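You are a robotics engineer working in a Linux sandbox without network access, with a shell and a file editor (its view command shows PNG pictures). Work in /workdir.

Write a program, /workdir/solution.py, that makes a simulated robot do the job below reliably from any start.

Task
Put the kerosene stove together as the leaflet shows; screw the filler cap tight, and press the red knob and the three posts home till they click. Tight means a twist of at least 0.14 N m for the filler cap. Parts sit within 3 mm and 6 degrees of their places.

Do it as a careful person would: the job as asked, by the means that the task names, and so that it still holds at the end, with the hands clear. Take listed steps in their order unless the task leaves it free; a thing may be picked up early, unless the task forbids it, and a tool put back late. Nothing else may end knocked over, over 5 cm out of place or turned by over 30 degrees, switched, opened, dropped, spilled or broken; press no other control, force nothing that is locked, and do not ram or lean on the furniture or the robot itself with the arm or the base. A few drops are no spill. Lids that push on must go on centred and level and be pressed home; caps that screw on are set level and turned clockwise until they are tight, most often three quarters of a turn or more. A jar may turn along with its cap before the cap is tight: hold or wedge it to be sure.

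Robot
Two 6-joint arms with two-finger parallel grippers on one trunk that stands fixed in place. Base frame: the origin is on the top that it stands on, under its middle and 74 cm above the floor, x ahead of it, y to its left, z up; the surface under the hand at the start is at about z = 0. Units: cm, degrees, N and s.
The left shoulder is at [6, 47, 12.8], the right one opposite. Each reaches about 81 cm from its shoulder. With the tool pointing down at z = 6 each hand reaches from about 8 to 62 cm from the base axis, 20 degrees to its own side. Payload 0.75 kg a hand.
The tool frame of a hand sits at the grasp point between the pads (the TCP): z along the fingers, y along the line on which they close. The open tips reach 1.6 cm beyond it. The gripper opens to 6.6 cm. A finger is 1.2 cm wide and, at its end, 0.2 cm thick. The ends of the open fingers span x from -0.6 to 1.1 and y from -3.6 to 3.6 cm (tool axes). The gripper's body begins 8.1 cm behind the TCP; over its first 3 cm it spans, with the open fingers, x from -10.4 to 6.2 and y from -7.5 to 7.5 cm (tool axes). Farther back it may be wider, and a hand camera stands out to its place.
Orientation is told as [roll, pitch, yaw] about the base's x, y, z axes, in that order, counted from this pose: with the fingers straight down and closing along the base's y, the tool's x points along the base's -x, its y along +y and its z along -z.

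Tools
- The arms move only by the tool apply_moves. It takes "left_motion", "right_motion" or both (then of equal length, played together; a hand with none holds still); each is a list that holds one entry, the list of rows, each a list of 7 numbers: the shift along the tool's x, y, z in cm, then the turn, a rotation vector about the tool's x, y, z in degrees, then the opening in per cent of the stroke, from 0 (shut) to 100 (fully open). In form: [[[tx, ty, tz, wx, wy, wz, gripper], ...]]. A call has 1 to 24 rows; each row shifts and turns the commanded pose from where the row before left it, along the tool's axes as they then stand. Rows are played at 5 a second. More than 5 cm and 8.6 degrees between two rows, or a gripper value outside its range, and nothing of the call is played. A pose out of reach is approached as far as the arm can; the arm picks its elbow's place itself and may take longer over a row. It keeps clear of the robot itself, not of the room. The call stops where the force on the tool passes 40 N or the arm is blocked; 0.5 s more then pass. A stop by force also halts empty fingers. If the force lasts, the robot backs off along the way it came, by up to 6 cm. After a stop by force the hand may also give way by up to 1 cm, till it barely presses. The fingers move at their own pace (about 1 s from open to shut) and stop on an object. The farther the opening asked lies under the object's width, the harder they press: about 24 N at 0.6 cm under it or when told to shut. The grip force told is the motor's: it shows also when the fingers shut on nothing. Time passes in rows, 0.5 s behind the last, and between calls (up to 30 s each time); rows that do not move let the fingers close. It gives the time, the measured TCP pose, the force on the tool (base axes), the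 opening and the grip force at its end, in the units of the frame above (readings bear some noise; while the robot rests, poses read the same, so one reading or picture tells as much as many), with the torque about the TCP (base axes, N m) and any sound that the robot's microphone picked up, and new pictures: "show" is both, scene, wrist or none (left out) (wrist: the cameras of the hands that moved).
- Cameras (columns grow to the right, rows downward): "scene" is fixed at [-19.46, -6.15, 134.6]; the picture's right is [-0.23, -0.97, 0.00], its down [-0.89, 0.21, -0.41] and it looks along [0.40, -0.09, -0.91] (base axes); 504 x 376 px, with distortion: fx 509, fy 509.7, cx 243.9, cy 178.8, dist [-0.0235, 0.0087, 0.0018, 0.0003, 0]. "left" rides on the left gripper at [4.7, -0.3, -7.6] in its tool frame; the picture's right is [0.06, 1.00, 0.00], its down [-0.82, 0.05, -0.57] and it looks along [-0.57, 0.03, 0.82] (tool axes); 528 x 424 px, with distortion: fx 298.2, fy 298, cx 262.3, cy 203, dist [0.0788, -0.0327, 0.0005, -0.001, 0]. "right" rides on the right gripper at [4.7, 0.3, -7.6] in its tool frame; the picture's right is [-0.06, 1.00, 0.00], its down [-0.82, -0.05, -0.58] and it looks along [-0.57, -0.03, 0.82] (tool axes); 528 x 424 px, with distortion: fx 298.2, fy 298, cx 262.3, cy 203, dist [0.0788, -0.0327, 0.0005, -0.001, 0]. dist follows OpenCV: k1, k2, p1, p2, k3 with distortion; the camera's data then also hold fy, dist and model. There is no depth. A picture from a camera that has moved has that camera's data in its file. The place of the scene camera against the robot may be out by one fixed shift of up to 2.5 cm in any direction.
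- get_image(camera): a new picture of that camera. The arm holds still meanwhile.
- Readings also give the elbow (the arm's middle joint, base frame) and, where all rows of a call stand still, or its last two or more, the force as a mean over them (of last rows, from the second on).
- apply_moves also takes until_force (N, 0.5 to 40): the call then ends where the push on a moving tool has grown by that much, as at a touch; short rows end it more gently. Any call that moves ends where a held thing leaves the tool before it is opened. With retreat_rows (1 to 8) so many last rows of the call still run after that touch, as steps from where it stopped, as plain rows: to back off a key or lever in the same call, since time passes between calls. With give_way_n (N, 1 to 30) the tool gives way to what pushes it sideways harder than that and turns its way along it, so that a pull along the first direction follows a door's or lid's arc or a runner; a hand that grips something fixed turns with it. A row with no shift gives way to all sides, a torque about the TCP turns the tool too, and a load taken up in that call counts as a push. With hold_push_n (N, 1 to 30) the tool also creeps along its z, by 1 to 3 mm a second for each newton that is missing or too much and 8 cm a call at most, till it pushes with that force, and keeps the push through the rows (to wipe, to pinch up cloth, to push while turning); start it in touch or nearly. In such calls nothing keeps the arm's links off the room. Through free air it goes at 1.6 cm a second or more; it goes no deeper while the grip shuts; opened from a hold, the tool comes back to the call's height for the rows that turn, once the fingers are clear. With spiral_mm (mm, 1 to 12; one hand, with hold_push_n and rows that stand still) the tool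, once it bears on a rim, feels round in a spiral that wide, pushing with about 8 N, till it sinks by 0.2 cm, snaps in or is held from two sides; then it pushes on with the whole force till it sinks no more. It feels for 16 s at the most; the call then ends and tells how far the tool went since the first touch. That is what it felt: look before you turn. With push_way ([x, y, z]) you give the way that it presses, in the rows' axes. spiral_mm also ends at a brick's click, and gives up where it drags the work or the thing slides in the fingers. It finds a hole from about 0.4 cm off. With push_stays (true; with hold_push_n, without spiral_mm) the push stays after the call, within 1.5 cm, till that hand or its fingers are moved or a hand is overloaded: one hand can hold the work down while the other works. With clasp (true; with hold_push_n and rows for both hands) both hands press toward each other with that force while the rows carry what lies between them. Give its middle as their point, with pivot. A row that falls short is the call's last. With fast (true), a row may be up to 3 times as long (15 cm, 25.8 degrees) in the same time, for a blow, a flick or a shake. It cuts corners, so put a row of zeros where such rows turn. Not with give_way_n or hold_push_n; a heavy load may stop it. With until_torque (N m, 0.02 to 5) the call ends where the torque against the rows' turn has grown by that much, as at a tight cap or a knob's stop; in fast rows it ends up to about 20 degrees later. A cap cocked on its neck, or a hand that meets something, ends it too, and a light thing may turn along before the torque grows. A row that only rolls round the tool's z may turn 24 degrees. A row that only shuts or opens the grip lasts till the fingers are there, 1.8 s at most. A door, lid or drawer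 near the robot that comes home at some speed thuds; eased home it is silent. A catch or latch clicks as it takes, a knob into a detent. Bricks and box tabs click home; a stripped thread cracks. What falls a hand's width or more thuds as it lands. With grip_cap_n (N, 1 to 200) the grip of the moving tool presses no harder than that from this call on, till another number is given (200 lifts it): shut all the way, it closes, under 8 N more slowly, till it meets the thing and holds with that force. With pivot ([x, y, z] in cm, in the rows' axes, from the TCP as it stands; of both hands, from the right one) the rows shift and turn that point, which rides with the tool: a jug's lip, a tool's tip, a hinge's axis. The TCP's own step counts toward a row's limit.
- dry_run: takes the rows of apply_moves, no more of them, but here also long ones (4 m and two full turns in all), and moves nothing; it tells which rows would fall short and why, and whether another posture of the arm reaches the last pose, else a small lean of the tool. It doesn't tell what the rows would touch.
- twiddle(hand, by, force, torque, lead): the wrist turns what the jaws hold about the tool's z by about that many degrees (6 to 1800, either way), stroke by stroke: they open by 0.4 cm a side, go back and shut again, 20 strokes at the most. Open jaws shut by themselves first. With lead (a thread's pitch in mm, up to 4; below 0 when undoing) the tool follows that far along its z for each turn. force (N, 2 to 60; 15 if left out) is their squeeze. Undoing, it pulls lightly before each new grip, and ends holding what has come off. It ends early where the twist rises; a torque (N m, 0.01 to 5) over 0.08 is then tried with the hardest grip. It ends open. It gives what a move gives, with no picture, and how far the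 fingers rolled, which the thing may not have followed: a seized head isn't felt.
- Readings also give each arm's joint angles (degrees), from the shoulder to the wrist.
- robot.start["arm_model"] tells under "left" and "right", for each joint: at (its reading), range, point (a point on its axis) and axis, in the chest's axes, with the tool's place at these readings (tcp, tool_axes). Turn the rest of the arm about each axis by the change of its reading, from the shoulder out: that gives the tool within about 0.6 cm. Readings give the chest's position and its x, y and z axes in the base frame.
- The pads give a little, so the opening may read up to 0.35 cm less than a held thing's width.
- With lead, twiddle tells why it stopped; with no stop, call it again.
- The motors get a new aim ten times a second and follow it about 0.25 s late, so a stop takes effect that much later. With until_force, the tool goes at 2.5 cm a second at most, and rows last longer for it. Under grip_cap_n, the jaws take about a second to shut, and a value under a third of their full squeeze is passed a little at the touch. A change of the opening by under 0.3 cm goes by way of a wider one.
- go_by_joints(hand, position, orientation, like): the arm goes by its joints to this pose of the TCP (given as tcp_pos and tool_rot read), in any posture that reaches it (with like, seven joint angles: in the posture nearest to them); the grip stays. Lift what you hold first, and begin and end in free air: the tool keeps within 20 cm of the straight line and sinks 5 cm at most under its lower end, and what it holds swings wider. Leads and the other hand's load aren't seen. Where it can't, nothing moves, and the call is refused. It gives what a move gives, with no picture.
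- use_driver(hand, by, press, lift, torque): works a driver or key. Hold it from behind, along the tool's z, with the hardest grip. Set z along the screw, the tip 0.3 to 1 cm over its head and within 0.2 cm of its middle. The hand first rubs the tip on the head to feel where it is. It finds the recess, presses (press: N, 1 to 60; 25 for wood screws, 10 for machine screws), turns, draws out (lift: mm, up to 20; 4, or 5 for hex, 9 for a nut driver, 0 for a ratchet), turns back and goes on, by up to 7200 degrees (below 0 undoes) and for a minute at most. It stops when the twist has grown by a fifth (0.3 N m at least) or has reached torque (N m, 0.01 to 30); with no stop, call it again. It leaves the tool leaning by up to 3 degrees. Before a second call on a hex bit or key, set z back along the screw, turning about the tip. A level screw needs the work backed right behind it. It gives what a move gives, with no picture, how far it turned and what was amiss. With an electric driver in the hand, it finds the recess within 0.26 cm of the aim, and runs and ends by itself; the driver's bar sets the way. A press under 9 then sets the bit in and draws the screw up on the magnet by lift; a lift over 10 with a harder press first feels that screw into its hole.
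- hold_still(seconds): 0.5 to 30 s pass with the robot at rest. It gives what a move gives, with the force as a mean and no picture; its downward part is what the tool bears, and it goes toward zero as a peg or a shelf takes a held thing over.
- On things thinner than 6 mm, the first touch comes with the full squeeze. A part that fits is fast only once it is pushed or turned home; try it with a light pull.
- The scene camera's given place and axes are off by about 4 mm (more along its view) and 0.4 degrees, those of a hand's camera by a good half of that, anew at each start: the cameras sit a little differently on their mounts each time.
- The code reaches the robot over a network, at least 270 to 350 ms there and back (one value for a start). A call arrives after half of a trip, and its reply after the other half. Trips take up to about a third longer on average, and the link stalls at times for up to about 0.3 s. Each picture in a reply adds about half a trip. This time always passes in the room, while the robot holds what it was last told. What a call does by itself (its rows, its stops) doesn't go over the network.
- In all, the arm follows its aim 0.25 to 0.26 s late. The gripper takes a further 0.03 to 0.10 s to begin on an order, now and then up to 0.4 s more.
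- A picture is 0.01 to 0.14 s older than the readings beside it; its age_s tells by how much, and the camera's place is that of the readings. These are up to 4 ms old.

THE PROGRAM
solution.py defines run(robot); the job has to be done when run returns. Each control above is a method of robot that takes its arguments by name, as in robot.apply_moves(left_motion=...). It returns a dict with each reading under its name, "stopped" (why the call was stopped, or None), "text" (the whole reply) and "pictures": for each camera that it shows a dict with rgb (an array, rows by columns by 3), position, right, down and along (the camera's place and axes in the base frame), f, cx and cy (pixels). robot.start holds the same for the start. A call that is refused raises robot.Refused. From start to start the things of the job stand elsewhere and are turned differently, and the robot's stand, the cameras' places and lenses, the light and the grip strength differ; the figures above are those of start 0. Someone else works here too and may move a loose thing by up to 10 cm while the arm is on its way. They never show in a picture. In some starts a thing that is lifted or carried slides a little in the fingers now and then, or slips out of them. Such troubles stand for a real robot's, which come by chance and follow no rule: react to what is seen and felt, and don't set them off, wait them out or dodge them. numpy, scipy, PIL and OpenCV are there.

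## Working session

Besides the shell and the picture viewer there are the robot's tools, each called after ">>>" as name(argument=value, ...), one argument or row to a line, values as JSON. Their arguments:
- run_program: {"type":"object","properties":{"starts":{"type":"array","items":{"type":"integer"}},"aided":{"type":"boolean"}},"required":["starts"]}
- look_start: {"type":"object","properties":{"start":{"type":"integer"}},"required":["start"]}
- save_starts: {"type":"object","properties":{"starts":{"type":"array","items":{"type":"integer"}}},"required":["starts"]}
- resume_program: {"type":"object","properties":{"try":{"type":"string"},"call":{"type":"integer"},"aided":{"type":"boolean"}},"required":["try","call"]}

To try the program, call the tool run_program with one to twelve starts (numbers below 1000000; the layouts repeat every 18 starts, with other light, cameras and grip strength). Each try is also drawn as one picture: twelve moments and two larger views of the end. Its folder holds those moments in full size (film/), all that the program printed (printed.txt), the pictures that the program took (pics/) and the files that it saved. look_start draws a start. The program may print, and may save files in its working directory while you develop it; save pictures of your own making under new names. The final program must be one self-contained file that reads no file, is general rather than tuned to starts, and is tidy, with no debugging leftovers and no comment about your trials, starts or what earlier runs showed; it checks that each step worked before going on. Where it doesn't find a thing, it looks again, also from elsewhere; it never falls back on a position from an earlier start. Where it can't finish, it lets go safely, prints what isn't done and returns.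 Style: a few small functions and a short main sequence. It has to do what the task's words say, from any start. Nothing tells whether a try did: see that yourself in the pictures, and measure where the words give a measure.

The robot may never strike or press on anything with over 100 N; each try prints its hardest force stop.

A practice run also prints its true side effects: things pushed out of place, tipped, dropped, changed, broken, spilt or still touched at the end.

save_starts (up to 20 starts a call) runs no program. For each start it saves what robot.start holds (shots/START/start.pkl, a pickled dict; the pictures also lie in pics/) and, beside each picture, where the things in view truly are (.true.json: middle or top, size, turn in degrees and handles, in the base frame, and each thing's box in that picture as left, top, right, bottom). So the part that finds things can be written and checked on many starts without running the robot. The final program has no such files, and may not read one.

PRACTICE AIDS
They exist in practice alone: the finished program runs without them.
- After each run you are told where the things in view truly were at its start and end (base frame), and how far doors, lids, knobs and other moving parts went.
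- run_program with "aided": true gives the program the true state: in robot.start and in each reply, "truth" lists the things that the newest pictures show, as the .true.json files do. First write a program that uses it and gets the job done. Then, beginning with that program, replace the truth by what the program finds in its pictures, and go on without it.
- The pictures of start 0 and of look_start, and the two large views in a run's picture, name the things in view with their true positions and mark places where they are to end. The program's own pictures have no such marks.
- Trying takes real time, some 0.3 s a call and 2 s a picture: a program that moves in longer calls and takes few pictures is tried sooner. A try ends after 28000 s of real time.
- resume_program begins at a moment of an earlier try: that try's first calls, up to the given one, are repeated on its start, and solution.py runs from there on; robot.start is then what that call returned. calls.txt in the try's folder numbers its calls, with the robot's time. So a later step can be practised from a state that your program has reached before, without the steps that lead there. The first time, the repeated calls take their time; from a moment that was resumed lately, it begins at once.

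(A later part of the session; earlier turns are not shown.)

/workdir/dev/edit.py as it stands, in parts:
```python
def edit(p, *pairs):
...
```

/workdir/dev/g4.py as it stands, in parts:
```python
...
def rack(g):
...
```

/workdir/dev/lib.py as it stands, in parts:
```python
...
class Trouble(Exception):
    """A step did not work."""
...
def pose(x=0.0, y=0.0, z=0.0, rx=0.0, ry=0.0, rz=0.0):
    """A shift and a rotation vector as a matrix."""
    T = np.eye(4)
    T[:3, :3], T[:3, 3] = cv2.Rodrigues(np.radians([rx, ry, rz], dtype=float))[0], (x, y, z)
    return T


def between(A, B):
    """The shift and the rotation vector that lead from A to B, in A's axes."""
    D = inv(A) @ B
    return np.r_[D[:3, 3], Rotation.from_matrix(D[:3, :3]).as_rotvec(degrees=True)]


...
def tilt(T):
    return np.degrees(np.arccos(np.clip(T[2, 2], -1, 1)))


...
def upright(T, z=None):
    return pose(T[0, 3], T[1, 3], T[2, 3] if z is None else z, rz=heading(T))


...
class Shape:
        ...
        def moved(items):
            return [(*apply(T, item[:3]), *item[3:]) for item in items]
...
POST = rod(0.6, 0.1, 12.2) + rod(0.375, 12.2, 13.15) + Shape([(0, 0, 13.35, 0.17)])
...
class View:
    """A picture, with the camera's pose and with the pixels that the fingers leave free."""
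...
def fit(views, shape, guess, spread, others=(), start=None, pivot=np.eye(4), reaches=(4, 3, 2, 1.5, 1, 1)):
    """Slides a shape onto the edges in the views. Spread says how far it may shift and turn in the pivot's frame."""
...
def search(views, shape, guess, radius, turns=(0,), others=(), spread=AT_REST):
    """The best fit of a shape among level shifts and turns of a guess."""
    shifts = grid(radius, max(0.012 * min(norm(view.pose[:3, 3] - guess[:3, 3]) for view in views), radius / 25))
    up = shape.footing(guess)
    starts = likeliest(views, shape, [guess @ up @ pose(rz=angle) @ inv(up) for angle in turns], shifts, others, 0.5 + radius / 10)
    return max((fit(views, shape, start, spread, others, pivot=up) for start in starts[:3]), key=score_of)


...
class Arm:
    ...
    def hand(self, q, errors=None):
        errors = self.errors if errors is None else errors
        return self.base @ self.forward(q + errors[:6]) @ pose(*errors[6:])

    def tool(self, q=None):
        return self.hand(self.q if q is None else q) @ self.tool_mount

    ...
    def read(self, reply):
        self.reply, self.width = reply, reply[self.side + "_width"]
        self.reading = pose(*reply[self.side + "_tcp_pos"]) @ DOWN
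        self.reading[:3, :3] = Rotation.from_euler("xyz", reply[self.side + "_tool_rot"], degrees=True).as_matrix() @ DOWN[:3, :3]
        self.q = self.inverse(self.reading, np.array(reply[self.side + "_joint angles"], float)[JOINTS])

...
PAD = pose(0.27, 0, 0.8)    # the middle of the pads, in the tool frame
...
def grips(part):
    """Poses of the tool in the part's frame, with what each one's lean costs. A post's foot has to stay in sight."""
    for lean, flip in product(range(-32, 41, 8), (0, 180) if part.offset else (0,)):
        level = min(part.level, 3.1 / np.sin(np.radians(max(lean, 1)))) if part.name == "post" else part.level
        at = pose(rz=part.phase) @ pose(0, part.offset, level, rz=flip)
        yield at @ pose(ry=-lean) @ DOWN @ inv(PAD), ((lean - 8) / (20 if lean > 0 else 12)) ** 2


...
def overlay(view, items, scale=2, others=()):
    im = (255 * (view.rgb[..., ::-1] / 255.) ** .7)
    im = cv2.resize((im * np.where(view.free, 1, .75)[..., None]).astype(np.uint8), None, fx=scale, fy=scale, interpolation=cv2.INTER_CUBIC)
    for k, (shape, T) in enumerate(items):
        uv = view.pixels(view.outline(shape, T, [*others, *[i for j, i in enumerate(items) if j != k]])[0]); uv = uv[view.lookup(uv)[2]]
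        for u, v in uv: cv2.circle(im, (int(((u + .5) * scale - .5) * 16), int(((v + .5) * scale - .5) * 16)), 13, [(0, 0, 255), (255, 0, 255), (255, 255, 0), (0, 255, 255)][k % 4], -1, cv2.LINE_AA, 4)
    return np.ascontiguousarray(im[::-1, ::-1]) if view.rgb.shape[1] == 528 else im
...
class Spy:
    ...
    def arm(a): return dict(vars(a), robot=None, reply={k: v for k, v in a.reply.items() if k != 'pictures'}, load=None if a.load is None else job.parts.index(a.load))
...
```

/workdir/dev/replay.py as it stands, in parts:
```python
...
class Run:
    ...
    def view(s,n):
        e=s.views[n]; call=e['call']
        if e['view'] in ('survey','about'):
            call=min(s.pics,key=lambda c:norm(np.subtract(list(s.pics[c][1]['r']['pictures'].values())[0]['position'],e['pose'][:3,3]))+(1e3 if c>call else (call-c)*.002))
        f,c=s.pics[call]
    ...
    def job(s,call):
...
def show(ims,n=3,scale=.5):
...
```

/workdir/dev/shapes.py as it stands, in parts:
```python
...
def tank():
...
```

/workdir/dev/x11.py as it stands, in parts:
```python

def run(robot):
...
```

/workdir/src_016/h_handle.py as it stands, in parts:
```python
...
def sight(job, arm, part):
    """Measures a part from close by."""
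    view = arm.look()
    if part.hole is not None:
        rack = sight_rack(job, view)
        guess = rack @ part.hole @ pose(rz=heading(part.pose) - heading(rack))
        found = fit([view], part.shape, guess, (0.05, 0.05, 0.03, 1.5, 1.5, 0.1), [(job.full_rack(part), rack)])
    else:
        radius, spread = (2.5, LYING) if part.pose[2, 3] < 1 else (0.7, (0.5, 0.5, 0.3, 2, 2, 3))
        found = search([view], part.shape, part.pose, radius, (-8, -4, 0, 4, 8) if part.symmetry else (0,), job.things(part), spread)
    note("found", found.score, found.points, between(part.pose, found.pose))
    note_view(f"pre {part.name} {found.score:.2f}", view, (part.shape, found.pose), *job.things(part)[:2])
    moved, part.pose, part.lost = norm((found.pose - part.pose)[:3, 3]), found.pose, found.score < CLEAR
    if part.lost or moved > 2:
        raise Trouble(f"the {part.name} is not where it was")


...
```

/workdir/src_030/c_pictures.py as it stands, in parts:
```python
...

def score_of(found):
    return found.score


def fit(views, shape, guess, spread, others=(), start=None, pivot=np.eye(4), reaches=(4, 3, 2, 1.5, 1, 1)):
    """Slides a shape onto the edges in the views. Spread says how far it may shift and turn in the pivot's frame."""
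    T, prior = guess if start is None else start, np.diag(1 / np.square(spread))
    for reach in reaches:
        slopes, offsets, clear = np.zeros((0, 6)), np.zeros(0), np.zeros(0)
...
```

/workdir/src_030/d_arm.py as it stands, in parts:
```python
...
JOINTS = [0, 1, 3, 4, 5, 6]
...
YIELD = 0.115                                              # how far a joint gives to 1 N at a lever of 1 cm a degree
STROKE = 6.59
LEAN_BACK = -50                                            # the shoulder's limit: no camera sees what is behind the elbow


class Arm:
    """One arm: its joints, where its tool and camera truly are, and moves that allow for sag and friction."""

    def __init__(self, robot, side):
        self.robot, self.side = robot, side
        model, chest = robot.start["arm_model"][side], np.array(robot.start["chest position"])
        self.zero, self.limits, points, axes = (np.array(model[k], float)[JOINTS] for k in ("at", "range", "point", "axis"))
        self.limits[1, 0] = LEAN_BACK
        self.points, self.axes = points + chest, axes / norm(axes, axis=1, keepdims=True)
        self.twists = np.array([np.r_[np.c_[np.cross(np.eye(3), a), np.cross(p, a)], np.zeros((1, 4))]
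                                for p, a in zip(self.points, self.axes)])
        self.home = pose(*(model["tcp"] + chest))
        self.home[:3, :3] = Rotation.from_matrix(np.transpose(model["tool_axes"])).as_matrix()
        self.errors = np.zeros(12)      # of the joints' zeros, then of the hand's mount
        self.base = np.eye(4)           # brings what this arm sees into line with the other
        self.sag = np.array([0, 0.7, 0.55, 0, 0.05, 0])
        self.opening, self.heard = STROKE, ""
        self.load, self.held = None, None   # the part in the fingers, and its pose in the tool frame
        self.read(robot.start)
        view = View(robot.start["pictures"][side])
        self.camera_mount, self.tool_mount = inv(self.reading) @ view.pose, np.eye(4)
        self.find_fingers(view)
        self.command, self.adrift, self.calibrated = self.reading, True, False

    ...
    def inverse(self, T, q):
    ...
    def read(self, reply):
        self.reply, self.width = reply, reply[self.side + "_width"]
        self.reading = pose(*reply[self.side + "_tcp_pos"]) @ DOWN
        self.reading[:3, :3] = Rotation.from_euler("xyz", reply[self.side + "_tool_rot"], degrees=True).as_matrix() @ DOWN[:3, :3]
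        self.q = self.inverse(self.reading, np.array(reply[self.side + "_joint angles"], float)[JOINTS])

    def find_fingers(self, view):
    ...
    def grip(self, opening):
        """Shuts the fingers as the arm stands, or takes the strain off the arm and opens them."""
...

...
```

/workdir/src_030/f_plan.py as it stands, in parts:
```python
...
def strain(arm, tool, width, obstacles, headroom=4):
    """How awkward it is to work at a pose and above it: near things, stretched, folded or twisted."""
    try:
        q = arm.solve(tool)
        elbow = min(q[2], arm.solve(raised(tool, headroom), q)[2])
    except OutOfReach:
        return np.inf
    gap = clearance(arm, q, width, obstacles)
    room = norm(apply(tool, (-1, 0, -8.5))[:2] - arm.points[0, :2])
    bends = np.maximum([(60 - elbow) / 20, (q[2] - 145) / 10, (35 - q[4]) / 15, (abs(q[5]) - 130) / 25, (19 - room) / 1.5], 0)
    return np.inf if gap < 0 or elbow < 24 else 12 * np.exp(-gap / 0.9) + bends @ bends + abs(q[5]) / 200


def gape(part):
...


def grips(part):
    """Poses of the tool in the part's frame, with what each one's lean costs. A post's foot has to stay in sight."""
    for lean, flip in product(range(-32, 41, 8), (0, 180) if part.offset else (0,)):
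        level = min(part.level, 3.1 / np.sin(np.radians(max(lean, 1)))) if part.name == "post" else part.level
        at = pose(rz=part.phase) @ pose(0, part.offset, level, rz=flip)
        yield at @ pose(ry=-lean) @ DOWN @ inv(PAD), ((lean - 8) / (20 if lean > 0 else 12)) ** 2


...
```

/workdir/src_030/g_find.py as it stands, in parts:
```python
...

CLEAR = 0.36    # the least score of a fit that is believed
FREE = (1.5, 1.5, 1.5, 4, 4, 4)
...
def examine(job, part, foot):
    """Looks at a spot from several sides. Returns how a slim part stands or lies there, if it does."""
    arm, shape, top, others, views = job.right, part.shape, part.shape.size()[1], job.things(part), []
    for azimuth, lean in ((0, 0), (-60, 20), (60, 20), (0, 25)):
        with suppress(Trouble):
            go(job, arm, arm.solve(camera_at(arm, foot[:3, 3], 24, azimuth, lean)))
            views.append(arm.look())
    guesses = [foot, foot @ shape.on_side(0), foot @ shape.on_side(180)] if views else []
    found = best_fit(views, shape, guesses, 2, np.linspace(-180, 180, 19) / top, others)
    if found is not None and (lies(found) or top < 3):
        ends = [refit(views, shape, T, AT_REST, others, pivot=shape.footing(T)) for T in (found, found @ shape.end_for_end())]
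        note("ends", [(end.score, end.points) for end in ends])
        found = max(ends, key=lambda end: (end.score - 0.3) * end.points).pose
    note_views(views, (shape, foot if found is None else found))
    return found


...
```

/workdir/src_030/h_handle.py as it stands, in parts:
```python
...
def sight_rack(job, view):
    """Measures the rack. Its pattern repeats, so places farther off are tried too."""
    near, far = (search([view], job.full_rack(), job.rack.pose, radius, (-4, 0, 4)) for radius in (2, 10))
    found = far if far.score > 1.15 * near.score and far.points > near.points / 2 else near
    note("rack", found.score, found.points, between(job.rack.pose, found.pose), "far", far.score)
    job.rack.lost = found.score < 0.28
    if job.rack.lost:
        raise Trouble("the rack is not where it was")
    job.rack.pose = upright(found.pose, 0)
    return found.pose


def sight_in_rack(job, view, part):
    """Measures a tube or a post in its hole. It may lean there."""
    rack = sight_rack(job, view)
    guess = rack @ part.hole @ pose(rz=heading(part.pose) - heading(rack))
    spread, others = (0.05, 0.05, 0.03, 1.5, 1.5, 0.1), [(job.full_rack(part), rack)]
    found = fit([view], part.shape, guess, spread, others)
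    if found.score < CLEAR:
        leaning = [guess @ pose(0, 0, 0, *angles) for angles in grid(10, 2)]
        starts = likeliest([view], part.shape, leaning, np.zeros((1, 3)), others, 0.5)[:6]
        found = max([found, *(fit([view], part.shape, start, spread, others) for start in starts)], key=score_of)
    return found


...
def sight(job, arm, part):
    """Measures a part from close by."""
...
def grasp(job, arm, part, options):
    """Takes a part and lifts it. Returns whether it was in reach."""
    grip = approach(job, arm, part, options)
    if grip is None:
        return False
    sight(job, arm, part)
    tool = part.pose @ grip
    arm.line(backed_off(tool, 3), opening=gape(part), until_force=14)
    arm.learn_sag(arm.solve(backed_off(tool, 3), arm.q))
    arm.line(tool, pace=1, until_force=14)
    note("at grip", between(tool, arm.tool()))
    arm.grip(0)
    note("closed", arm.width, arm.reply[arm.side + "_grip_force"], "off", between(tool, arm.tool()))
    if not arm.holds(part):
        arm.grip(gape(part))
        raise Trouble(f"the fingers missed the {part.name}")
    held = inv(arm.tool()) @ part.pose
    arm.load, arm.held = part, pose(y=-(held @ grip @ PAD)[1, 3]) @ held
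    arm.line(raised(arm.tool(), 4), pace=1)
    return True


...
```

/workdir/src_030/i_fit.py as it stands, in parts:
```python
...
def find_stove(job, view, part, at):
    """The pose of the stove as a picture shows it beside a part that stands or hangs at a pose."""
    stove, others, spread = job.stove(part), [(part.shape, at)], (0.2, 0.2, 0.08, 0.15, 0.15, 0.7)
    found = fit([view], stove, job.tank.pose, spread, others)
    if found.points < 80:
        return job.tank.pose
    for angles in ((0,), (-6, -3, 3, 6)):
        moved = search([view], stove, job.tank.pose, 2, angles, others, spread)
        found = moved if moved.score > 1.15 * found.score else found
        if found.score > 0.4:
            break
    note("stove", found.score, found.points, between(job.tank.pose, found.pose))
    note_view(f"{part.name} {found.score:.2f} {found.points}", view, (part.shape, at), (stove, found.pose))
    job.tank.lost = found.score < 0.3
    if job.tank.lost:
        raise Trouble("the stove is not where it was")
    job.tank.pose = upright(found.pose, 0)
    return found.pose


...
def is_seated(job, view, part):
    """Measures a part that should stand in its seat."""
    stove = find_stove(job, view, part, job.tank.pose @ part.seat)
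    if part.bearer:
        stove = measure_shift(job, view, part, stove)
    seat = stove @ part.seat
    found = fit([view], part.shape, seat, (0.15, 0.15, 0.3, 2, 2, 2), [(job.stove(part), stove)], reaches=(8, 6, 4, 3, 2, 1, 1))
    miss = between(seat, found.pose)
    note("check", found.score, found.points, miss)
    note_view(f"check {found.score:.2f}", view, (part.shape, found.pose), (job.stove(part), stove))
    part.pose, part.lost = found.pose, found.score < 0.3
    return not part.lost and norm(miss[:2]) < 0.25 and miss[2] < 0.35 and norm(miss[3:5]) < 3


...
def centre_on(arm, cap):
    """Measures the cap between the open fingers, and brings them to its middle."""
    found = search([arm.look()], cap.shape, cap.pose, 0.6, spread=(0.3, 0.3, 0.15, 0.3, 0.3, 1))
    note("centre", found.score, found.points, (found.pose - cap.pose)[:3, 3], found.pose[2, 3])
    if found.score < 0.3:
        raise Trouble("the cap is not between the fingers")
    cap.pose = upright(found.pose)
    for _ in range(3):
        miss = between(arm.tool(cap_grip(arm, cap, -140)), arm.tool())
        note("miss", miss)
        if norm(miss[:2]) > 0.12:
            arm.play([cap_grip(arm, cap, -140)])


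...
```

```bash
cd /workdir && grep -E "found|rack" runs/031_start104/log.txt | cut -c1-120; cat > dev/scores.py <<'E'
import re,sys,glob,numpy as np
np.set_printoptions(precision=2,suppress=True,linewidth=200)
for f in sorted(sum((glob.glob(f'/workdir/runs/{a}/log.txt') for a in sys.argv[1:]),[])):
    t=open(f).read()
    g=lambda p:[float(x) for x in re.findall(p,t)]
    cal=g(r'view \d+ cal (\S+)')[:8]
    row=[f'cal {np.median(cal):.2f}']
    for n in ('knob','cap','tube','plate','shield','wide sleeve','narrow sleeve','spreader','post','ring'):
        v=g(rf'pre {n} (\S+)'); row.append(f'{n[:4]} {min(v):.2f}' if v else '')
    st=g(r'\] stove (\S+)'); ch=g(r'\] check (\S+)'); ld=g(r'\] load (\S+)'); rk=g(r'\] rack (\S+)')
    print(f.split('/')[-2][9:],*row,f'stove {min(st):.2f} chk {min(ch):.2f} load {min(ld):.2f} rack {min(rk):.2f}' if rk else '')
E
python3 dev/scores.py '030*' '017*' | sort -k3
```

```text
[4 1137] rack 0.44 374 [-0.52  0.06  0.01 -0.03 -0.08 -0.33] far 0.36
[4 1137] found 0.33 113 [-0.53  0.16  0.02  0.14 -1.68  0.  ]
101 cal 0.50 knob 0.07          
104 cal 0.52 knob 0.51 cap 0.58 tube 0.42 plat 0.41 shie 0.42 wide 0.65 narr 0.61 spre 0.52 post 0.17  stove 0.28 chk 0.41 load 0.30 rack 0.37
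109 cal 0.56 knob 0.48 cap 0.68 tube 0.43 plat 0.48 shie 0.44 wide 0.71 narr 0.52 spre 0.56 post 0.51 ring 0.57 stove 0.43 chk 0.42 load 0.38 rack 0.42
112 cal 0.57 knob 0.57 cap 0.56 tube 0.41 plat 0.54 shie 0.45 wide 0.67 narr 0.45 spre 0.61 post 0.40 ring 0.61 stove 0.35 chk 0.46 load 0.37 rack 0.37
96 cal 0.58 knob 0.17          
100 cal 0.58 knob 0.46 cap 0.65 tube 0.51 plat 0.49 shie 0.42 wide 0.71 narr 0.57 spre 0.51 post 0.54 ring 0.58 stove 0.45 chk 0.45 load 0.41 rack 0.47
107 cal 0.58 knob 0.56 cap 0.60 tube 0.40 plat 0.52 shie 0.43 wide 0.71 narr 0.55 spre 0.59 post 0.49 ring 0.62 stove 0.45 chk 0.45 load 0.39 rack 0.43
105 cal 0.58 knob 0.57 cap 0.54 tube 0.44 plat 0.52 shie 0.40 wide 0.76 narr 0.64 spre 0.62 post 0.39 ring 0.62 stove 0.45 chk 0.44 load 0.40 rack 0.42
106 cal 0.59 knob 0.54 cap 0.54 tube 0.44 plat 0.48 shie 0.46 wide 0.67 narr 0.62 spre 0.55 post 0.61 ring 0.63 stove 0.38 chk 0.41 load 0.38 rack 0.49
108 cal 0.61 knob 0.52 cap 0.65 tube 0.50 plat 0.47 shie 0.45 wide 0.18 narr 0.65 spre 0.62 post 0.48 ring 0.55 stove 0.45 chk 0.47 load 0.39 rack 0.46
111 cal 0.61 knob 0.54 cap 0.51 tube 0.46 plat 0.48 shie 0.48 wide 0.67 narr 0.58 spre 0.56 post 0.46 ring 0.64 stove 0.47 chk 0.44 load 0.39 rack 0.51
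113 cal 0.61 knob 0.58 cap 0.66 tube 0.37 plat 0.52 shie 0.45 wide 0.66 narr 0.53 spre 0.58 post 0.46 ring 0.63 stove 0.45 chk 0.44 load 0.40 rack 0.40
94 cal 0.61 knob 0.62 cap 0.60 tube 0.44 plat 0.58 shie 0.15 wide 0.67 narr 0.47 spre 0.56 post 0.40 ring 0.55 stove 0.46 chk 0.47 load 0.42 rack 0.50
115 cal 0.62 knob 0.58 cap 0.69 tube 0.45 plat 0.43 shie 0.50 wide 0.73 narr 0.17    stove 0.47 chk 0.48 load 0.40 rack 0.51
99 cal 0.62 knob 0.59 cap 0.63 tube 0.47 plat 0.50 shie 0.50 wide 0.73 narr 0.51 spre 0.12 post 0.46 ring 0.64 stove 0.44 chk 0.46 load 0.39 rack 0.46
97 cal 0.62 knob 0.63 cap 0.52 tube 0.42 plat 0.55 shie 0.51 wide 0.71 narr 0.54 spre 0.66 post 0.53 ring 0.66 stove 0.47 chk 0.43 load 0.42 rack 0.51
103 cal 0.62 knob 0.66 cap 0.57 tube 0.38 plat 0.56 shie 0.47 wide 0.67 narr 0.12 spre 0.64 post 0.49 ring 0.60 stove 0.44 chk 0.45 load 0.38 rack 0.52
92 cal 0.64 knob 0.54 cap 0.58 tube 0.51 plat 0.50 shie 0.50 wide 0.60 narr 0.45 spre 0.64 post 0.65 ring 0.63 stove 0.49 chk 0.54 load 0.39 rack 0.40
93 cal 0.64 knob 0.60 cap 0.55 tube 0.44 plat 0.49 shie 0.48 wide 0.65 narr 0.66 spre 0.10 post 0.52 ring 0.62 stove 0.45 chk 0.48 load 0.39 rack 0.50
110 cal 0.64 knob 0.62 cap 0.60 tube 0.46 plat 0.47 shie 0.51 wide 0.72 narr 0.53 spre 0.64 post 0.47 ring 0.67 stove 0.48 chk 0.49 load 0.36 rack 0.37
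98 cal 0.64 knob 0.63 cap 0.69 tube 0.57 plat 0.52 shie 0.45 wide 0.60 narr 0.60 spre 0.63 post 0.59 ring 0.57 stove 0.47 chk 0.52 load 0.40 rack 0.42
114 cal 0.65 knob 0.49 cap 0.47 tube 0.44 plat 0.55 shie 0.46 wide 0.09     stove 0.48 chk 0.52 load 0.42 rack 0.52
102 cal 0.66 knob 0.49 cap 0.65 tube 0.59 plat 0.54 shie 0.55 wide 0.75 narr 0.66 spre 0.63 post 0.46 ring 0.55 stove 0.46 chk 0.52 load 0.42 rack 0.52
95 cal 0.66 knob 0.60 cap 0.66 tube 0.52 plat 0.40 shie 0.50 wide 0.66 narr 0.43 spre 0.64 post 0.61 ring 0.69 stove 0.45 chk 0.51 load 0.42 rack 0.42
```

```bash
cd /workdir && python3 - <<'E'
import sys; sys.path.insert(0,'dev')
from edit import edit
edit('g_find.py',('CLEAR = 0.36 ','CLEAR = 0.27 '))
edit('h_handle.py',('    job.rack.lost = found.score < 0.28','    job.rack.lost = found.score < CLEAR'),
('''        arm.grip(gape(part))
        raise Trouble(f"the fingers missed''','''        part.hole = part.hole if tilt(part.pose) < 5 else None
        arm.grip(gape(part))
        raise Trouble(f"the fingers missed'''))
edit('i_fit.py',('    job.tank.lost = found.score < 0.3\n','    job.tank.lost = found.score < CLEAR\n'),
('found.pose, found.score < 0.3\n','found.pose, found.score < CLEAR\n'),
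('    if found.score < 0.3:\n        raise Trouble("the cap is','    if found.score < CLEAR:\n        raise Trouble("the cap is'))
edit('d_arm.py',
(('STROKE = 6.59\n','\n\nclass Arm'),'''STROKE = 6.59
LEAN_BACK, STRETCH = -50, 22    # limits of the shoulder, since no camera sees behind the elbow, and of the elbow
'''),
('        self.limits[1, 0] = LEAN_BACK\n','        self.limits[1:3, 0] = LEAN_BACK, STRETCH\n'),
('''        self.q = self.inverse(self.reading, np.array(reply[self.side + "_joint angles"], float)[JOINTS])
''','''        self.q = np.array(reply[self.side + "_joint angles"], float)[JOINTS]
        with suppress(OutOfReach):
            self.q = self.inverse(self.reading, self.q)
'''))
edit('f_plan.py',('np.inf if gap < 0 or elbow < 24 else','np.inf if gap < 0 else'))
E
python3 build.py dev/x8.py dev/x11.py
```

```text
(no output)
```

>>> resume_program(
  try="030_start104",
  call=560,
  aided=true,
)

```text
start 104: the program ran to its end; ended at 1245 s after 48 calls; force stops 0; side effects: none; picture: runs/032_start104/film.png
truly, at the start (base frame, cm): stove tank middle [33.0, -18.0, 4.3], turned -90.0 degrees; wick tube middle [24.8, 12.5, 3.1], turned 89.0 degrees; wick tube middle [24.7, 7.5, 3.1], turned 89.0 degrees; wick tube middle [24.6, 2.5, 3.1], turned 89.0 degrees; wick tube middle [29.2, 7.4, 3.1], turned 89.0 degrees; wick tube middle [29.1, 2.4, 3.1], turned 89.0 degrees; burner plate middle [46.6, 0.7, 1.0], turned -98.0 degrees; narrow sleeve middle [41.8, 12.9, 3.6], turned 56.0 degrees; wide sleeve middle [47.1, -58.2, 3.6], turned 91.0 degrees; heat shield middle [21.8, -55.3, 3.0], turned 109.0 degrees; flame spreader middle [48.7, -22.4, 1.2], turned 93.0 degrees; pot ring middle [39.5, -40.0, 1.2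], turned -90.0 degrees; steel post middle [34.3, 10.8, 7.2], turned 89.0 degrees; steel post middle [34.2, 4.8, 7.2], turned 89.0 degrees; steel post middle [34.1, -1.2, 7.2], turned 89.0 degrees; filler cap middle [20.5, -34.1, 0.9], turned 73.0 degrees
truly, at the end (base frame, cm): stove tank middle [33.1, -17.9, 4.3], turned -91.0 degrees; wick tube middle [36.1, -16.2, 7.6], turned 44.0 degrees; burner plate middle [33.2, -18.0, 9.6], turned -151.0 degrees; narrow sleeve middle [33.2, -18.0, 12.5], turned 113.0 degrees; wide sleeve middle [33.2, -18.1, 12.5], turned 0.0 degrees; heat shield middle [33.3, -18.0, 11.9], turned -145.0 degrees; flame spreader middle [33.1, -17.9, 16.6], turned 112.0 degrees; pot ring middle [39.5, -40.0, 1.2], turned -90.0 degrees; steel post middle [34.2, 10.5, 7.2], turned 90.0 degrees; steel post middle [34.1, 4.5, 7.2], turned 90.0 degrees; steel post middle [40.3, -8.1, 0.6], turned -96.0 degrees; filler cap middle [29.2, -11.0, 6.2], turned -49.0 degrees; wick knob middle [29.0, -24.7, 6.4], turned 126.0 degrees; cinnamon cup middle [40.7, 47.5, 2.0], turned 90.0 degrees; coriander cup middle [32.3, 47.2, 2.0], turned 90.0 degrees; cardamom cup middle [32.7, 39.2, 2.0], turned 90.0 degrees
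Traceback (most recent call last):
  File "solution.py", line 1566, in note_run
    try: main(Spy(robot))
         ~~~~^^^^^^^^^^^^
  File "solution.py", line 1626, in run
    part.placed = True; release(arm); check(job, arm, part)
                                      ~~~~~^^^^^^^^^^^^^^^^
  File "solution.py", line 1393, in check
    raise Trouble(f"the {part.name} does not sit in its place")
<run_path>.Trouble: the post does not sit in its place
```

```bash
cd /workdir && grep -E "BEFORE|AFTER|load|truth|check|lower|stove|>>" runs/032_start104/log.txt | cut -c1-700
```

```text
[11 1150] load 0.55 142 [-0.04  0.01 -0.27 -0.67  1.34 -0.01] kept 0.41 slid 0.55
[13 1154] load 0.55 142 [-0.02  0.   -0.01  0.04  0.14  0.01] kept 0.55 slid 0.55
[13 1154] stove 0.35 158 [-0.27  0.4  -0.02 -0.02  0.03  6.01]
[15 1158] load 0.55 142 [-0.01 -0.    0.    0.03  0.11 -0.  ] kept 0.55 slid 0.55
[15 1158] stove 0.33 219 [-0.05 -0.01 -0.03 -0.    0.01  0.02]
[20 1167] lower 0.9 0.0 rel [ 0.15 -0.02  1.25 -0.21 -0.11 -0.15] F [-0.1, 0.5, 1.2] w 1.08
[20 1167] BEFORE [ 0.15 -0.02  1.25 -0.21 -0.11 -0.15] cmd [-0.19 -0.07 -0.38 -0.42 -0.77  0.33]
[21 1184]   >> apply_moves the right tool went since the first touch: [-0.01, -0.47, -0.3]
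[21 1184] AFTER [ 0.34 -0.22  0.71  0.62 -1.17 -0.33] [2.4, 4.9, 8.9]  | [-0.02, 0.02, 0.04]
[22 1185] truth [('stove tank', 33.1, -17.9, 0.0, 0, -91.0), ('steel post', 36.6, -10.4, 6.2, 2, 103.0)]
[27 1194] load 0.55 142 [-0.08  0.01  0.36  0.6   2.88  0.  ] kept 0.48 slid 0.55
[29 1198] load 0.57 142 [-0.    0.   -0.03  0.01 -0.07 -0.01] kept 0.57 slid 0.58
[29 1198] stove 0.35 248 [ 0.03 -0.01 -0.02 -0.    0.02  0.03]
[31 1201] load 0.53 142 [-0.01  0.   -0.01  0.08  0.4   0.  ] kept 0.53 slid 0.53
[31 1201] stove 0.32 294 [-0.    0.01 -0.02  0.01  0.    0.03]
[35 1208] lower 0.9 0.0 rel [ 0.03 -0.01  1.06  0.   -0.26  0.04] F [0.8, 0.7, 0.7] w 1.08
[35 1208] BEFORE [ 0.03 -0.01  1.06  0.   -0.26  0.04] cmd [-0.16  0.11 -0.6  -0.31 -0.9   0.23]
[36 1226]   >> apply_moves the right tool went since the first touch: [0.52, 0.25, -0.28]
[36 1226] AFTER [ 1.1   0.23 -0.48  0.36 -1.85 -0.43] [3.4, 4.6, 8.9]  | ent: [0.03, 0.03, -0.01]
[37 1227] truth [('stove tank', 33.1, -17.9, 0.0, 0, -91.0), ('steel post', 36.4, -10.1, 5.0, 9, 103.0)]
[41 1234] stove 0.43 218 [ 0.06 -0.02 -0.01  0.    0.02 -0.  ]
[41 1234] check 0.14 129 [ 0.    0.   -0.01 -0.11  0.09 -0.  ]
[41 1234] view 7 check 0.14
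[45 1239] stove 0.42 736 [-0.01 -0.04 -0.04  0.    0.01  0.01]
[45 1239] check 0.14 128 [-0.01 -0.02 -0.01  0.31 -0.32 -0.  ]
[45 1239] view 9 check 0.14
[48 1245] stove 0.48 284 [ 0.14 -0.26 -0.01 -0.02  0.04  3.03]
[48 1245] check 0.14 103 [-0.02 -0.   -0.02  0.12 -0.62 -0.  ]
[48 1245] view 11 check 0.14
[48 1245] truth [('stove tank', 33.1, -17.9, 0.0, 0, -91.0)]
    part.placed = True; release(arm); check(job, arm, part)
  File "solution.py", line 1393, in check
```

```bash
cd /workdir && cat > dev/t30.py <<'E'
import sys,re; sys.path.insert(0,'dev')
from replay import *
ims=[]
for name in ('030_start104','030_start112','030_start106','030_start108'):
    R=Run(name); t=open(R.dir+'/log.txt').read()
    gs=[m for m in re.finditer(r'\] grasp post cost \S+ lean (\S+)',t)][:3]
    for m in gs:
        c=int(re.search(r'\[(\d+) \d+\] load ',t[m.end():])[1])
        im=cv2.imread(R.pics[c][0])[::-1,::-1]; im=(255*(im/255.)**.7).astype(np.uint8)[190:,190:340]
        im=cv2.resize(im,None,fx=2.2,fy=2.2,interpolation=cv2.INTER_CUBIC); cv2.putText(im,f'{name[-3:]} L{m[1]} c{c}',(3,20),0,.6,(0,255,255),2); ims.append(im)
show(ims,6,1)
E
python3 dev/t30.py
```

```text
(no output)
```

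View /workdir/v/a.png

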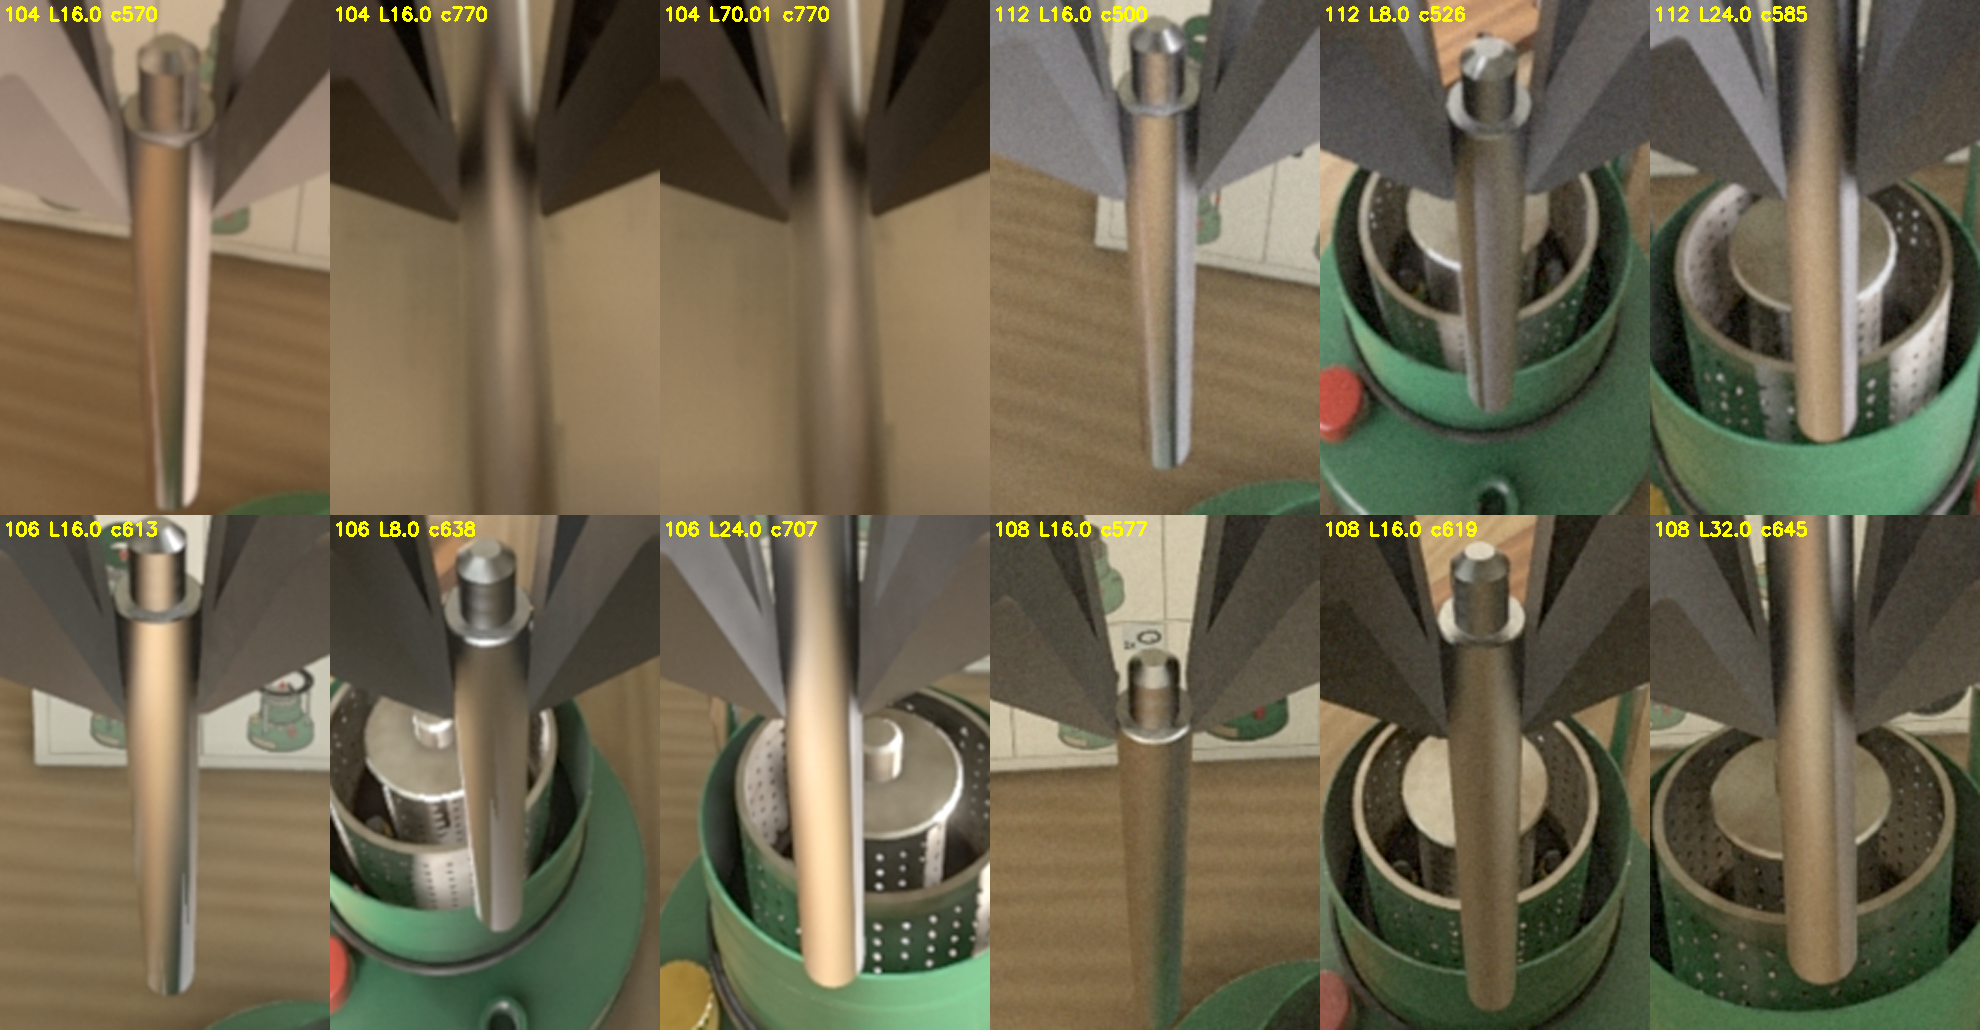

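```bash
cd /workdir && python3 - <<'E'
import sys; sys.path.insert(0,'dev')
from edit import edit
edit('f_plan.py',('3.1 / np.sin','2.3 / np.sin'))
edit('c_pictures.py',('''def score_of(found):
    return found.score
''','''def score_of(found):
    return found.score


def evidence(found, chance=0.15):
    """How many more points lie on edges than would by chance. A fit gains nothing by sliding out of sight."""
    return (found.score - chance) * found.points
'''))
edit('i_fit.py',('moved if moved.score > 1.15 * found.score else found','moved if evidence(moved) > 1.25 * evidence(found) and moved.score > found.score else found'))
edit('h_handle.py',('far if far.score > 1.15 * near.score and far.points > near.points / 2 else near','far if evidence(far) > 1.25 * evidence(near) and far.score > near.score else near'))
edit('g_find.py',('key=lambda end: (end.score - 0.3) * end.points','key=lambda end: evidence(end, 0.3)'))
E
python3 build.py dev/x8.py dev/x11.py
```

```text
(no output)
```

>>> resume_program(
  try="030_start104",
  call=560,
  aided=true,
)

```text
start 104: the program ran to its end; ended at 1188 s after 22 calls; force stops 0; side effects: stove post2 is still touched; picture: runs/033_start104/film.png
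truly, at the start (base frame, cm): stove tank middle [33.0, -18.0, 4.3], turned -90.0 degrees; wick tube middle [24.8, 12.5, 3.1], turned 89.0 degrees; wick tube middle [24.7, 7.5, 3.1], turned 89.0 degrees; wick tube middle [24.6, 2.5, 3.1], turned 89.0 degrees; wick tube middle [29.2, 7.4, 3.1], turned 89.0 degrees; wick tube middle [29.1, 2.4, 3.1], turned 89.0 degrees; burner plate middle [46.6, 0.7, 1.0], turned -98.0 degrees; narrow sleeve middle [41.8, 12.9, 3.6], turned 56.0 degrees; wide sleeve middle [47.1, -58.2, 3.6], turned 91.0 degrees; heat shield middle [21.8, -55.3, 3.0], turned 109.0 degrees; flame spreader middle [48.7, -22.4, 1.2], turned 93.0 degrees; pot ring middle [39.5, -40.0, 1.2], turned -90.0 degrees; steel post middle [34.3, 10.8, 7.2], turned 89.0 degrees; steel post middle [34.2, 4.8, 7.2], turned 89.0 degrees; steel post middle [34.1, -1.2, 7.2], turned 89.0 degrees; filler cap middle [20.5, -34.1, 0.9], turned 73.0 degrees
truly, at the end (base frame, cm): stove tank middle [33.1, -17.9, 4.3], turned -91.0 degrees; burner plate middle [33.2, -18.0, 9.6], turned -151.0 degrees; narrow sleeve middle [33.2, -18.0, 12.5], turned 113.0 degrees; wide sleeve middle [33.2, -18.1, 12.5], turned 0.0 degrees; heat shield middle [33.3, -18.0, 11.9], turned -145.0 degrees; flame spreader middle [33.1, -17.9, 16.6], turned 112.0 degrees; pot ring middle [39.5, -40.0, 1.2], turned -90.0 degrees; steel post middle [34.2, 10.5, 7.2], turned 90.0 degrees; steel post middle [34.1, 4.5, 7.2], turned 90.0 degrees; steel post middle [37.4, -10.3, 16.5], turned 63.0 degrees; filler cap middle [29.2, -11.0, 6.2], turned -49.0 degrees; wick knob middle [29.0, -24.7, 6.4], turned 126.0 degrees; cinnamon cup middle [40.7, 47.5, 2.0], turned 90.0 degrees; drilled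 holder middle [29.4, 4.6, 1.1], turned -90.0 degrees; coriander cup middle [32.3, 47.2, 2.0], turned 90.0 degrees; cardamom cup middle [32.7, 39.2, 2.0], turned 90.0 degrees
Traceback (most recent call last):
  File "solution.py", line 1571, in note_run
    try: main(Spy(robot))
         ~~~~^^^^^^^^^^^^
  File "solution.py", line 1619, in run
    seat = hover(job, arm); aim = seat @ pose(*off); arm.heard = ''
  File "solution.py", line 1297, in hover
    bring_over(job, arm)
    ~~~~~~~~~~^^^^^^^^^^
  File "solution.py", line 1291, in bring_over
    raise Trouble(f"the {part.name} cannot be brought to its seat")
<run_path>.Trouble: the post cannot be brought to its seat
```

```bash
cd /workdir; grep -E "BEFORE|AFTER|load|truth|check |grasp|stove|>>" runs/033_start104/log.txt | cut -c1-170
```

```text
[0 0] grasp post cost 4.08 lean 8.0 heading 59.14 [33.76 -1.26  0.5 ]
[11 1151] load 0.56 142 [-0.01  0.   -0.09  0.37  3.14  0.04] kept 0.56 slid 0.6
[13 1155] load 0.54 142 [-0.03  0.01 -0.01  0.12  0.74  0.03] kept 0.54 slid 0.55
[13 1155] stove 0.3 186 [-0.27  0.04  0.01  0.   -0.    2.97]
[15 1158] load 0.54 142 [-0.02  0.01 -0.01  0.06  0.59  0.01] kept 0.54 slid 0.54
[15 1158] stove 0.4 197 [ 0.04  0.23 -0.02 -0.03  0.03 -6.02]
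[17 1162] load 0.53 143 [-0.03  0.   -0.    0.18  0.68  0.01] kept 0.53 slid 0.55
[17 1162] stove 0.39 219 [ 0.05  0.04 -0.03 -0.04  0.03 -0.11]
[19 1167] BEFORE [ 0.21  0.13  1.16  0.37 -0.99 -0.06] cmd [ 0.04 -0.   -1.02 -0.48 -1.28  0.2 ]
[20 1184]   >> apply_moves the right tool went since the first touch: [0.4, 0.64, -0.28]
[20 1184] AFTER [ 1.26  0.58  0.86  0.74 -2.95 -0.91] [3.1, -0.3, 11.4]  | t_moment: [0.0, 0.0, 0.01]
[21 1185] truth [('stove tank', 33.1, -17.9, 0.0, 0, -91.0), ('steel post', 37.6, -10.5, 6.1, 8, 64.0)]
```

```bash
cd /workdir && ls runs/033_start104/ov; python3 - <<'E'
import sys; sys.path.insert(0,'dev')
from replay import *
R=Run('033_start104')
ims=[cv2.imread(f'runs/033_start104/ov/{n:03d}.jpg') for n in (1,2,3,4)]
raw=lambda c:cv2.resize((255*(cv2.imread(R.pics[c][0])[::-1,::-1]/255.)**.7).astype(np.uint8),None,fx=2,fy=2,interpolation=cv2.INTER_CUBIC)
show([raw(11),raw(13),ims[1],ims[2]],2,.85)
E
```

```text
001.jpg
002.jpg
003.jpg
004.jpg
```

View /workdir/v/a.png

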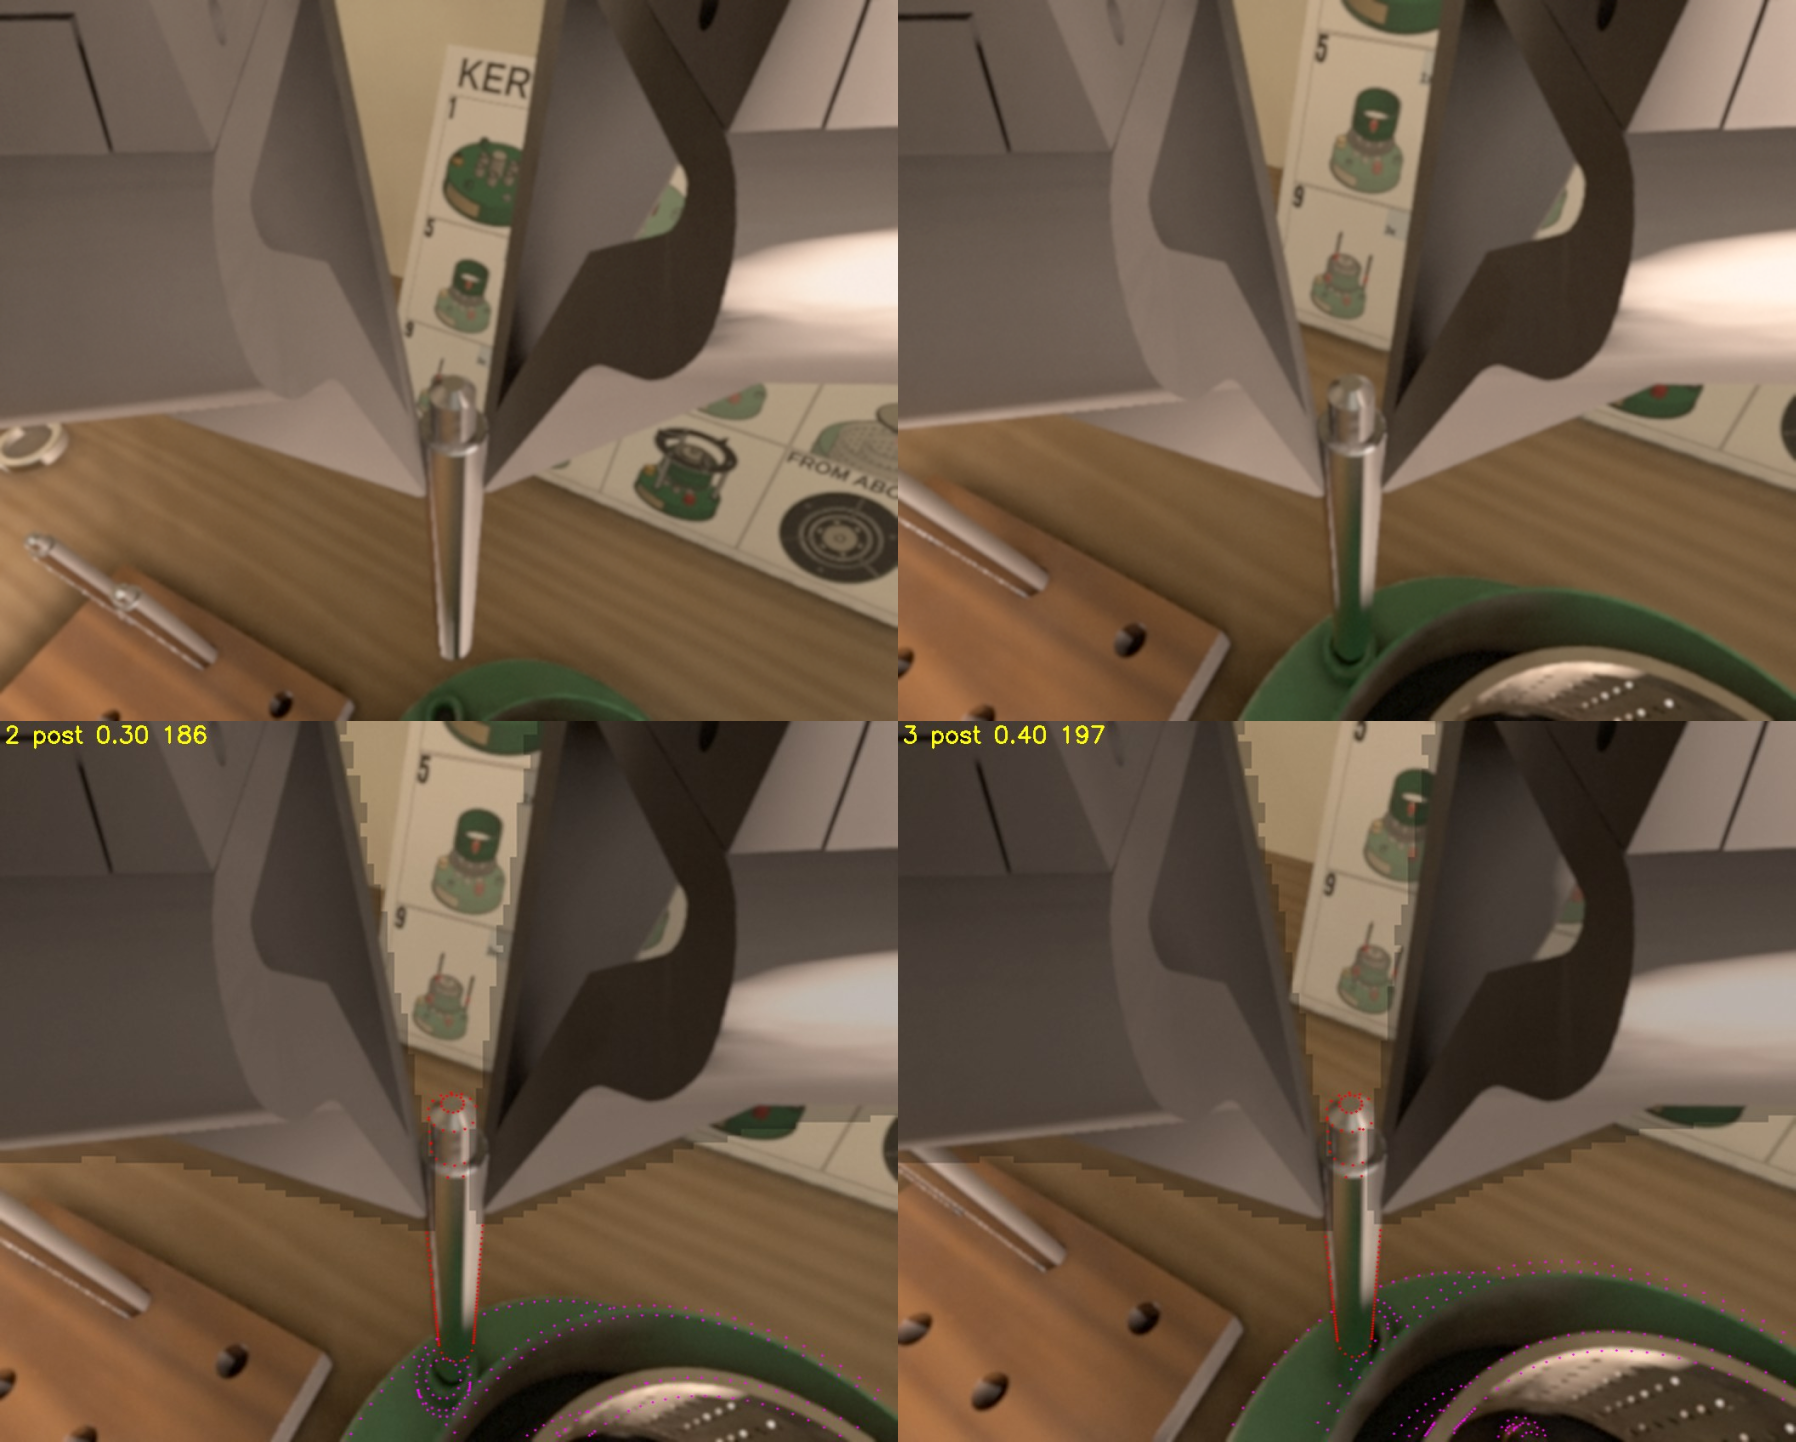

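```bash
cd /workdir && cat > dev/t31.py <<'E'
import sys,re; sys.path.insert(0,'dev')
from replay import *
R=Run('033_start104'); job=Run('030_start104').job(561); arm=job.right
def view_at(R,arm,c):
    f,e=R.pics[c]; arm.read(e['r']); v=View(dict(e['r']['pictures'][arm.side],rgb=cv2.imread(f)[...,::-1].copy())); v.pose=arm.hand(arm.q)@arm.camera_mount; return v
part=job.parts[13]; v1=R.view(1); P=v1.items[0]
arm.read([e for e in R.log if e.get('call')==7 and 'r' in e][0]['r']); print(arm.width)
grip=[g for g,c in grips(part)][5]
held=inv(arm.tool())@P; held=pose(y=-(held@grip@PAD)[1,3])@held
v=view_at(R,arm,11); guess=arm.tool()@held; pad=upright(arm.tool()@PAD)
ims=[]
def crop(T,txt):
    im=overlay(v,[(POST,T)],scale=5)[1000:2050,1180:1480].copy(); cv2.putText(im,txt,(3,20),0,.6,(0,255,255),2); ims.append(im)
crop(guess,'guess')
for reaches in [(6,),(6,4),(6,4,3,2,1.5,1,1)]:
    f=fit([v],POST,guess,(0.15,0.05,0.2,1,3,2),(),guess,inv(guess)@pad,reaches); print(f.score,between(pad,f.pose@inv(guess)@pad)); crop(f.pose,str(len(reaches)))
for a in (-2,0):
    st=pad@pose(ry=a)@inv(pad)@guess
    f=fit([v],POST,guess,(0.3,0.05,1,1,15,1.5),(),st,inv(guess)@pad); print(a,f.score,between(pad,f.pose@inv(guess)@pad)); crop(f.pose,f'from {a}')
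show(ims,6,1)
E
python3 dev/t31.py
```

```text
1.08
0.3217085272895407 [-0.19  0.03 -0.27  0.23  0.61  0.09]
0.4433456367495037 [-0.13  0.02 -0.29  0.32  1.52  0.08]
0.5626510919381977 [-0.01  0.   -0.09  0.37  3.14  0.04]
-2 0.4818804943728333 [-0.07  0.02  0.1   0.45  3.72  0.04]
0 0.5963272415797463 [-0.08  0.01 -0.18  0.41  3.35  0.04]
```

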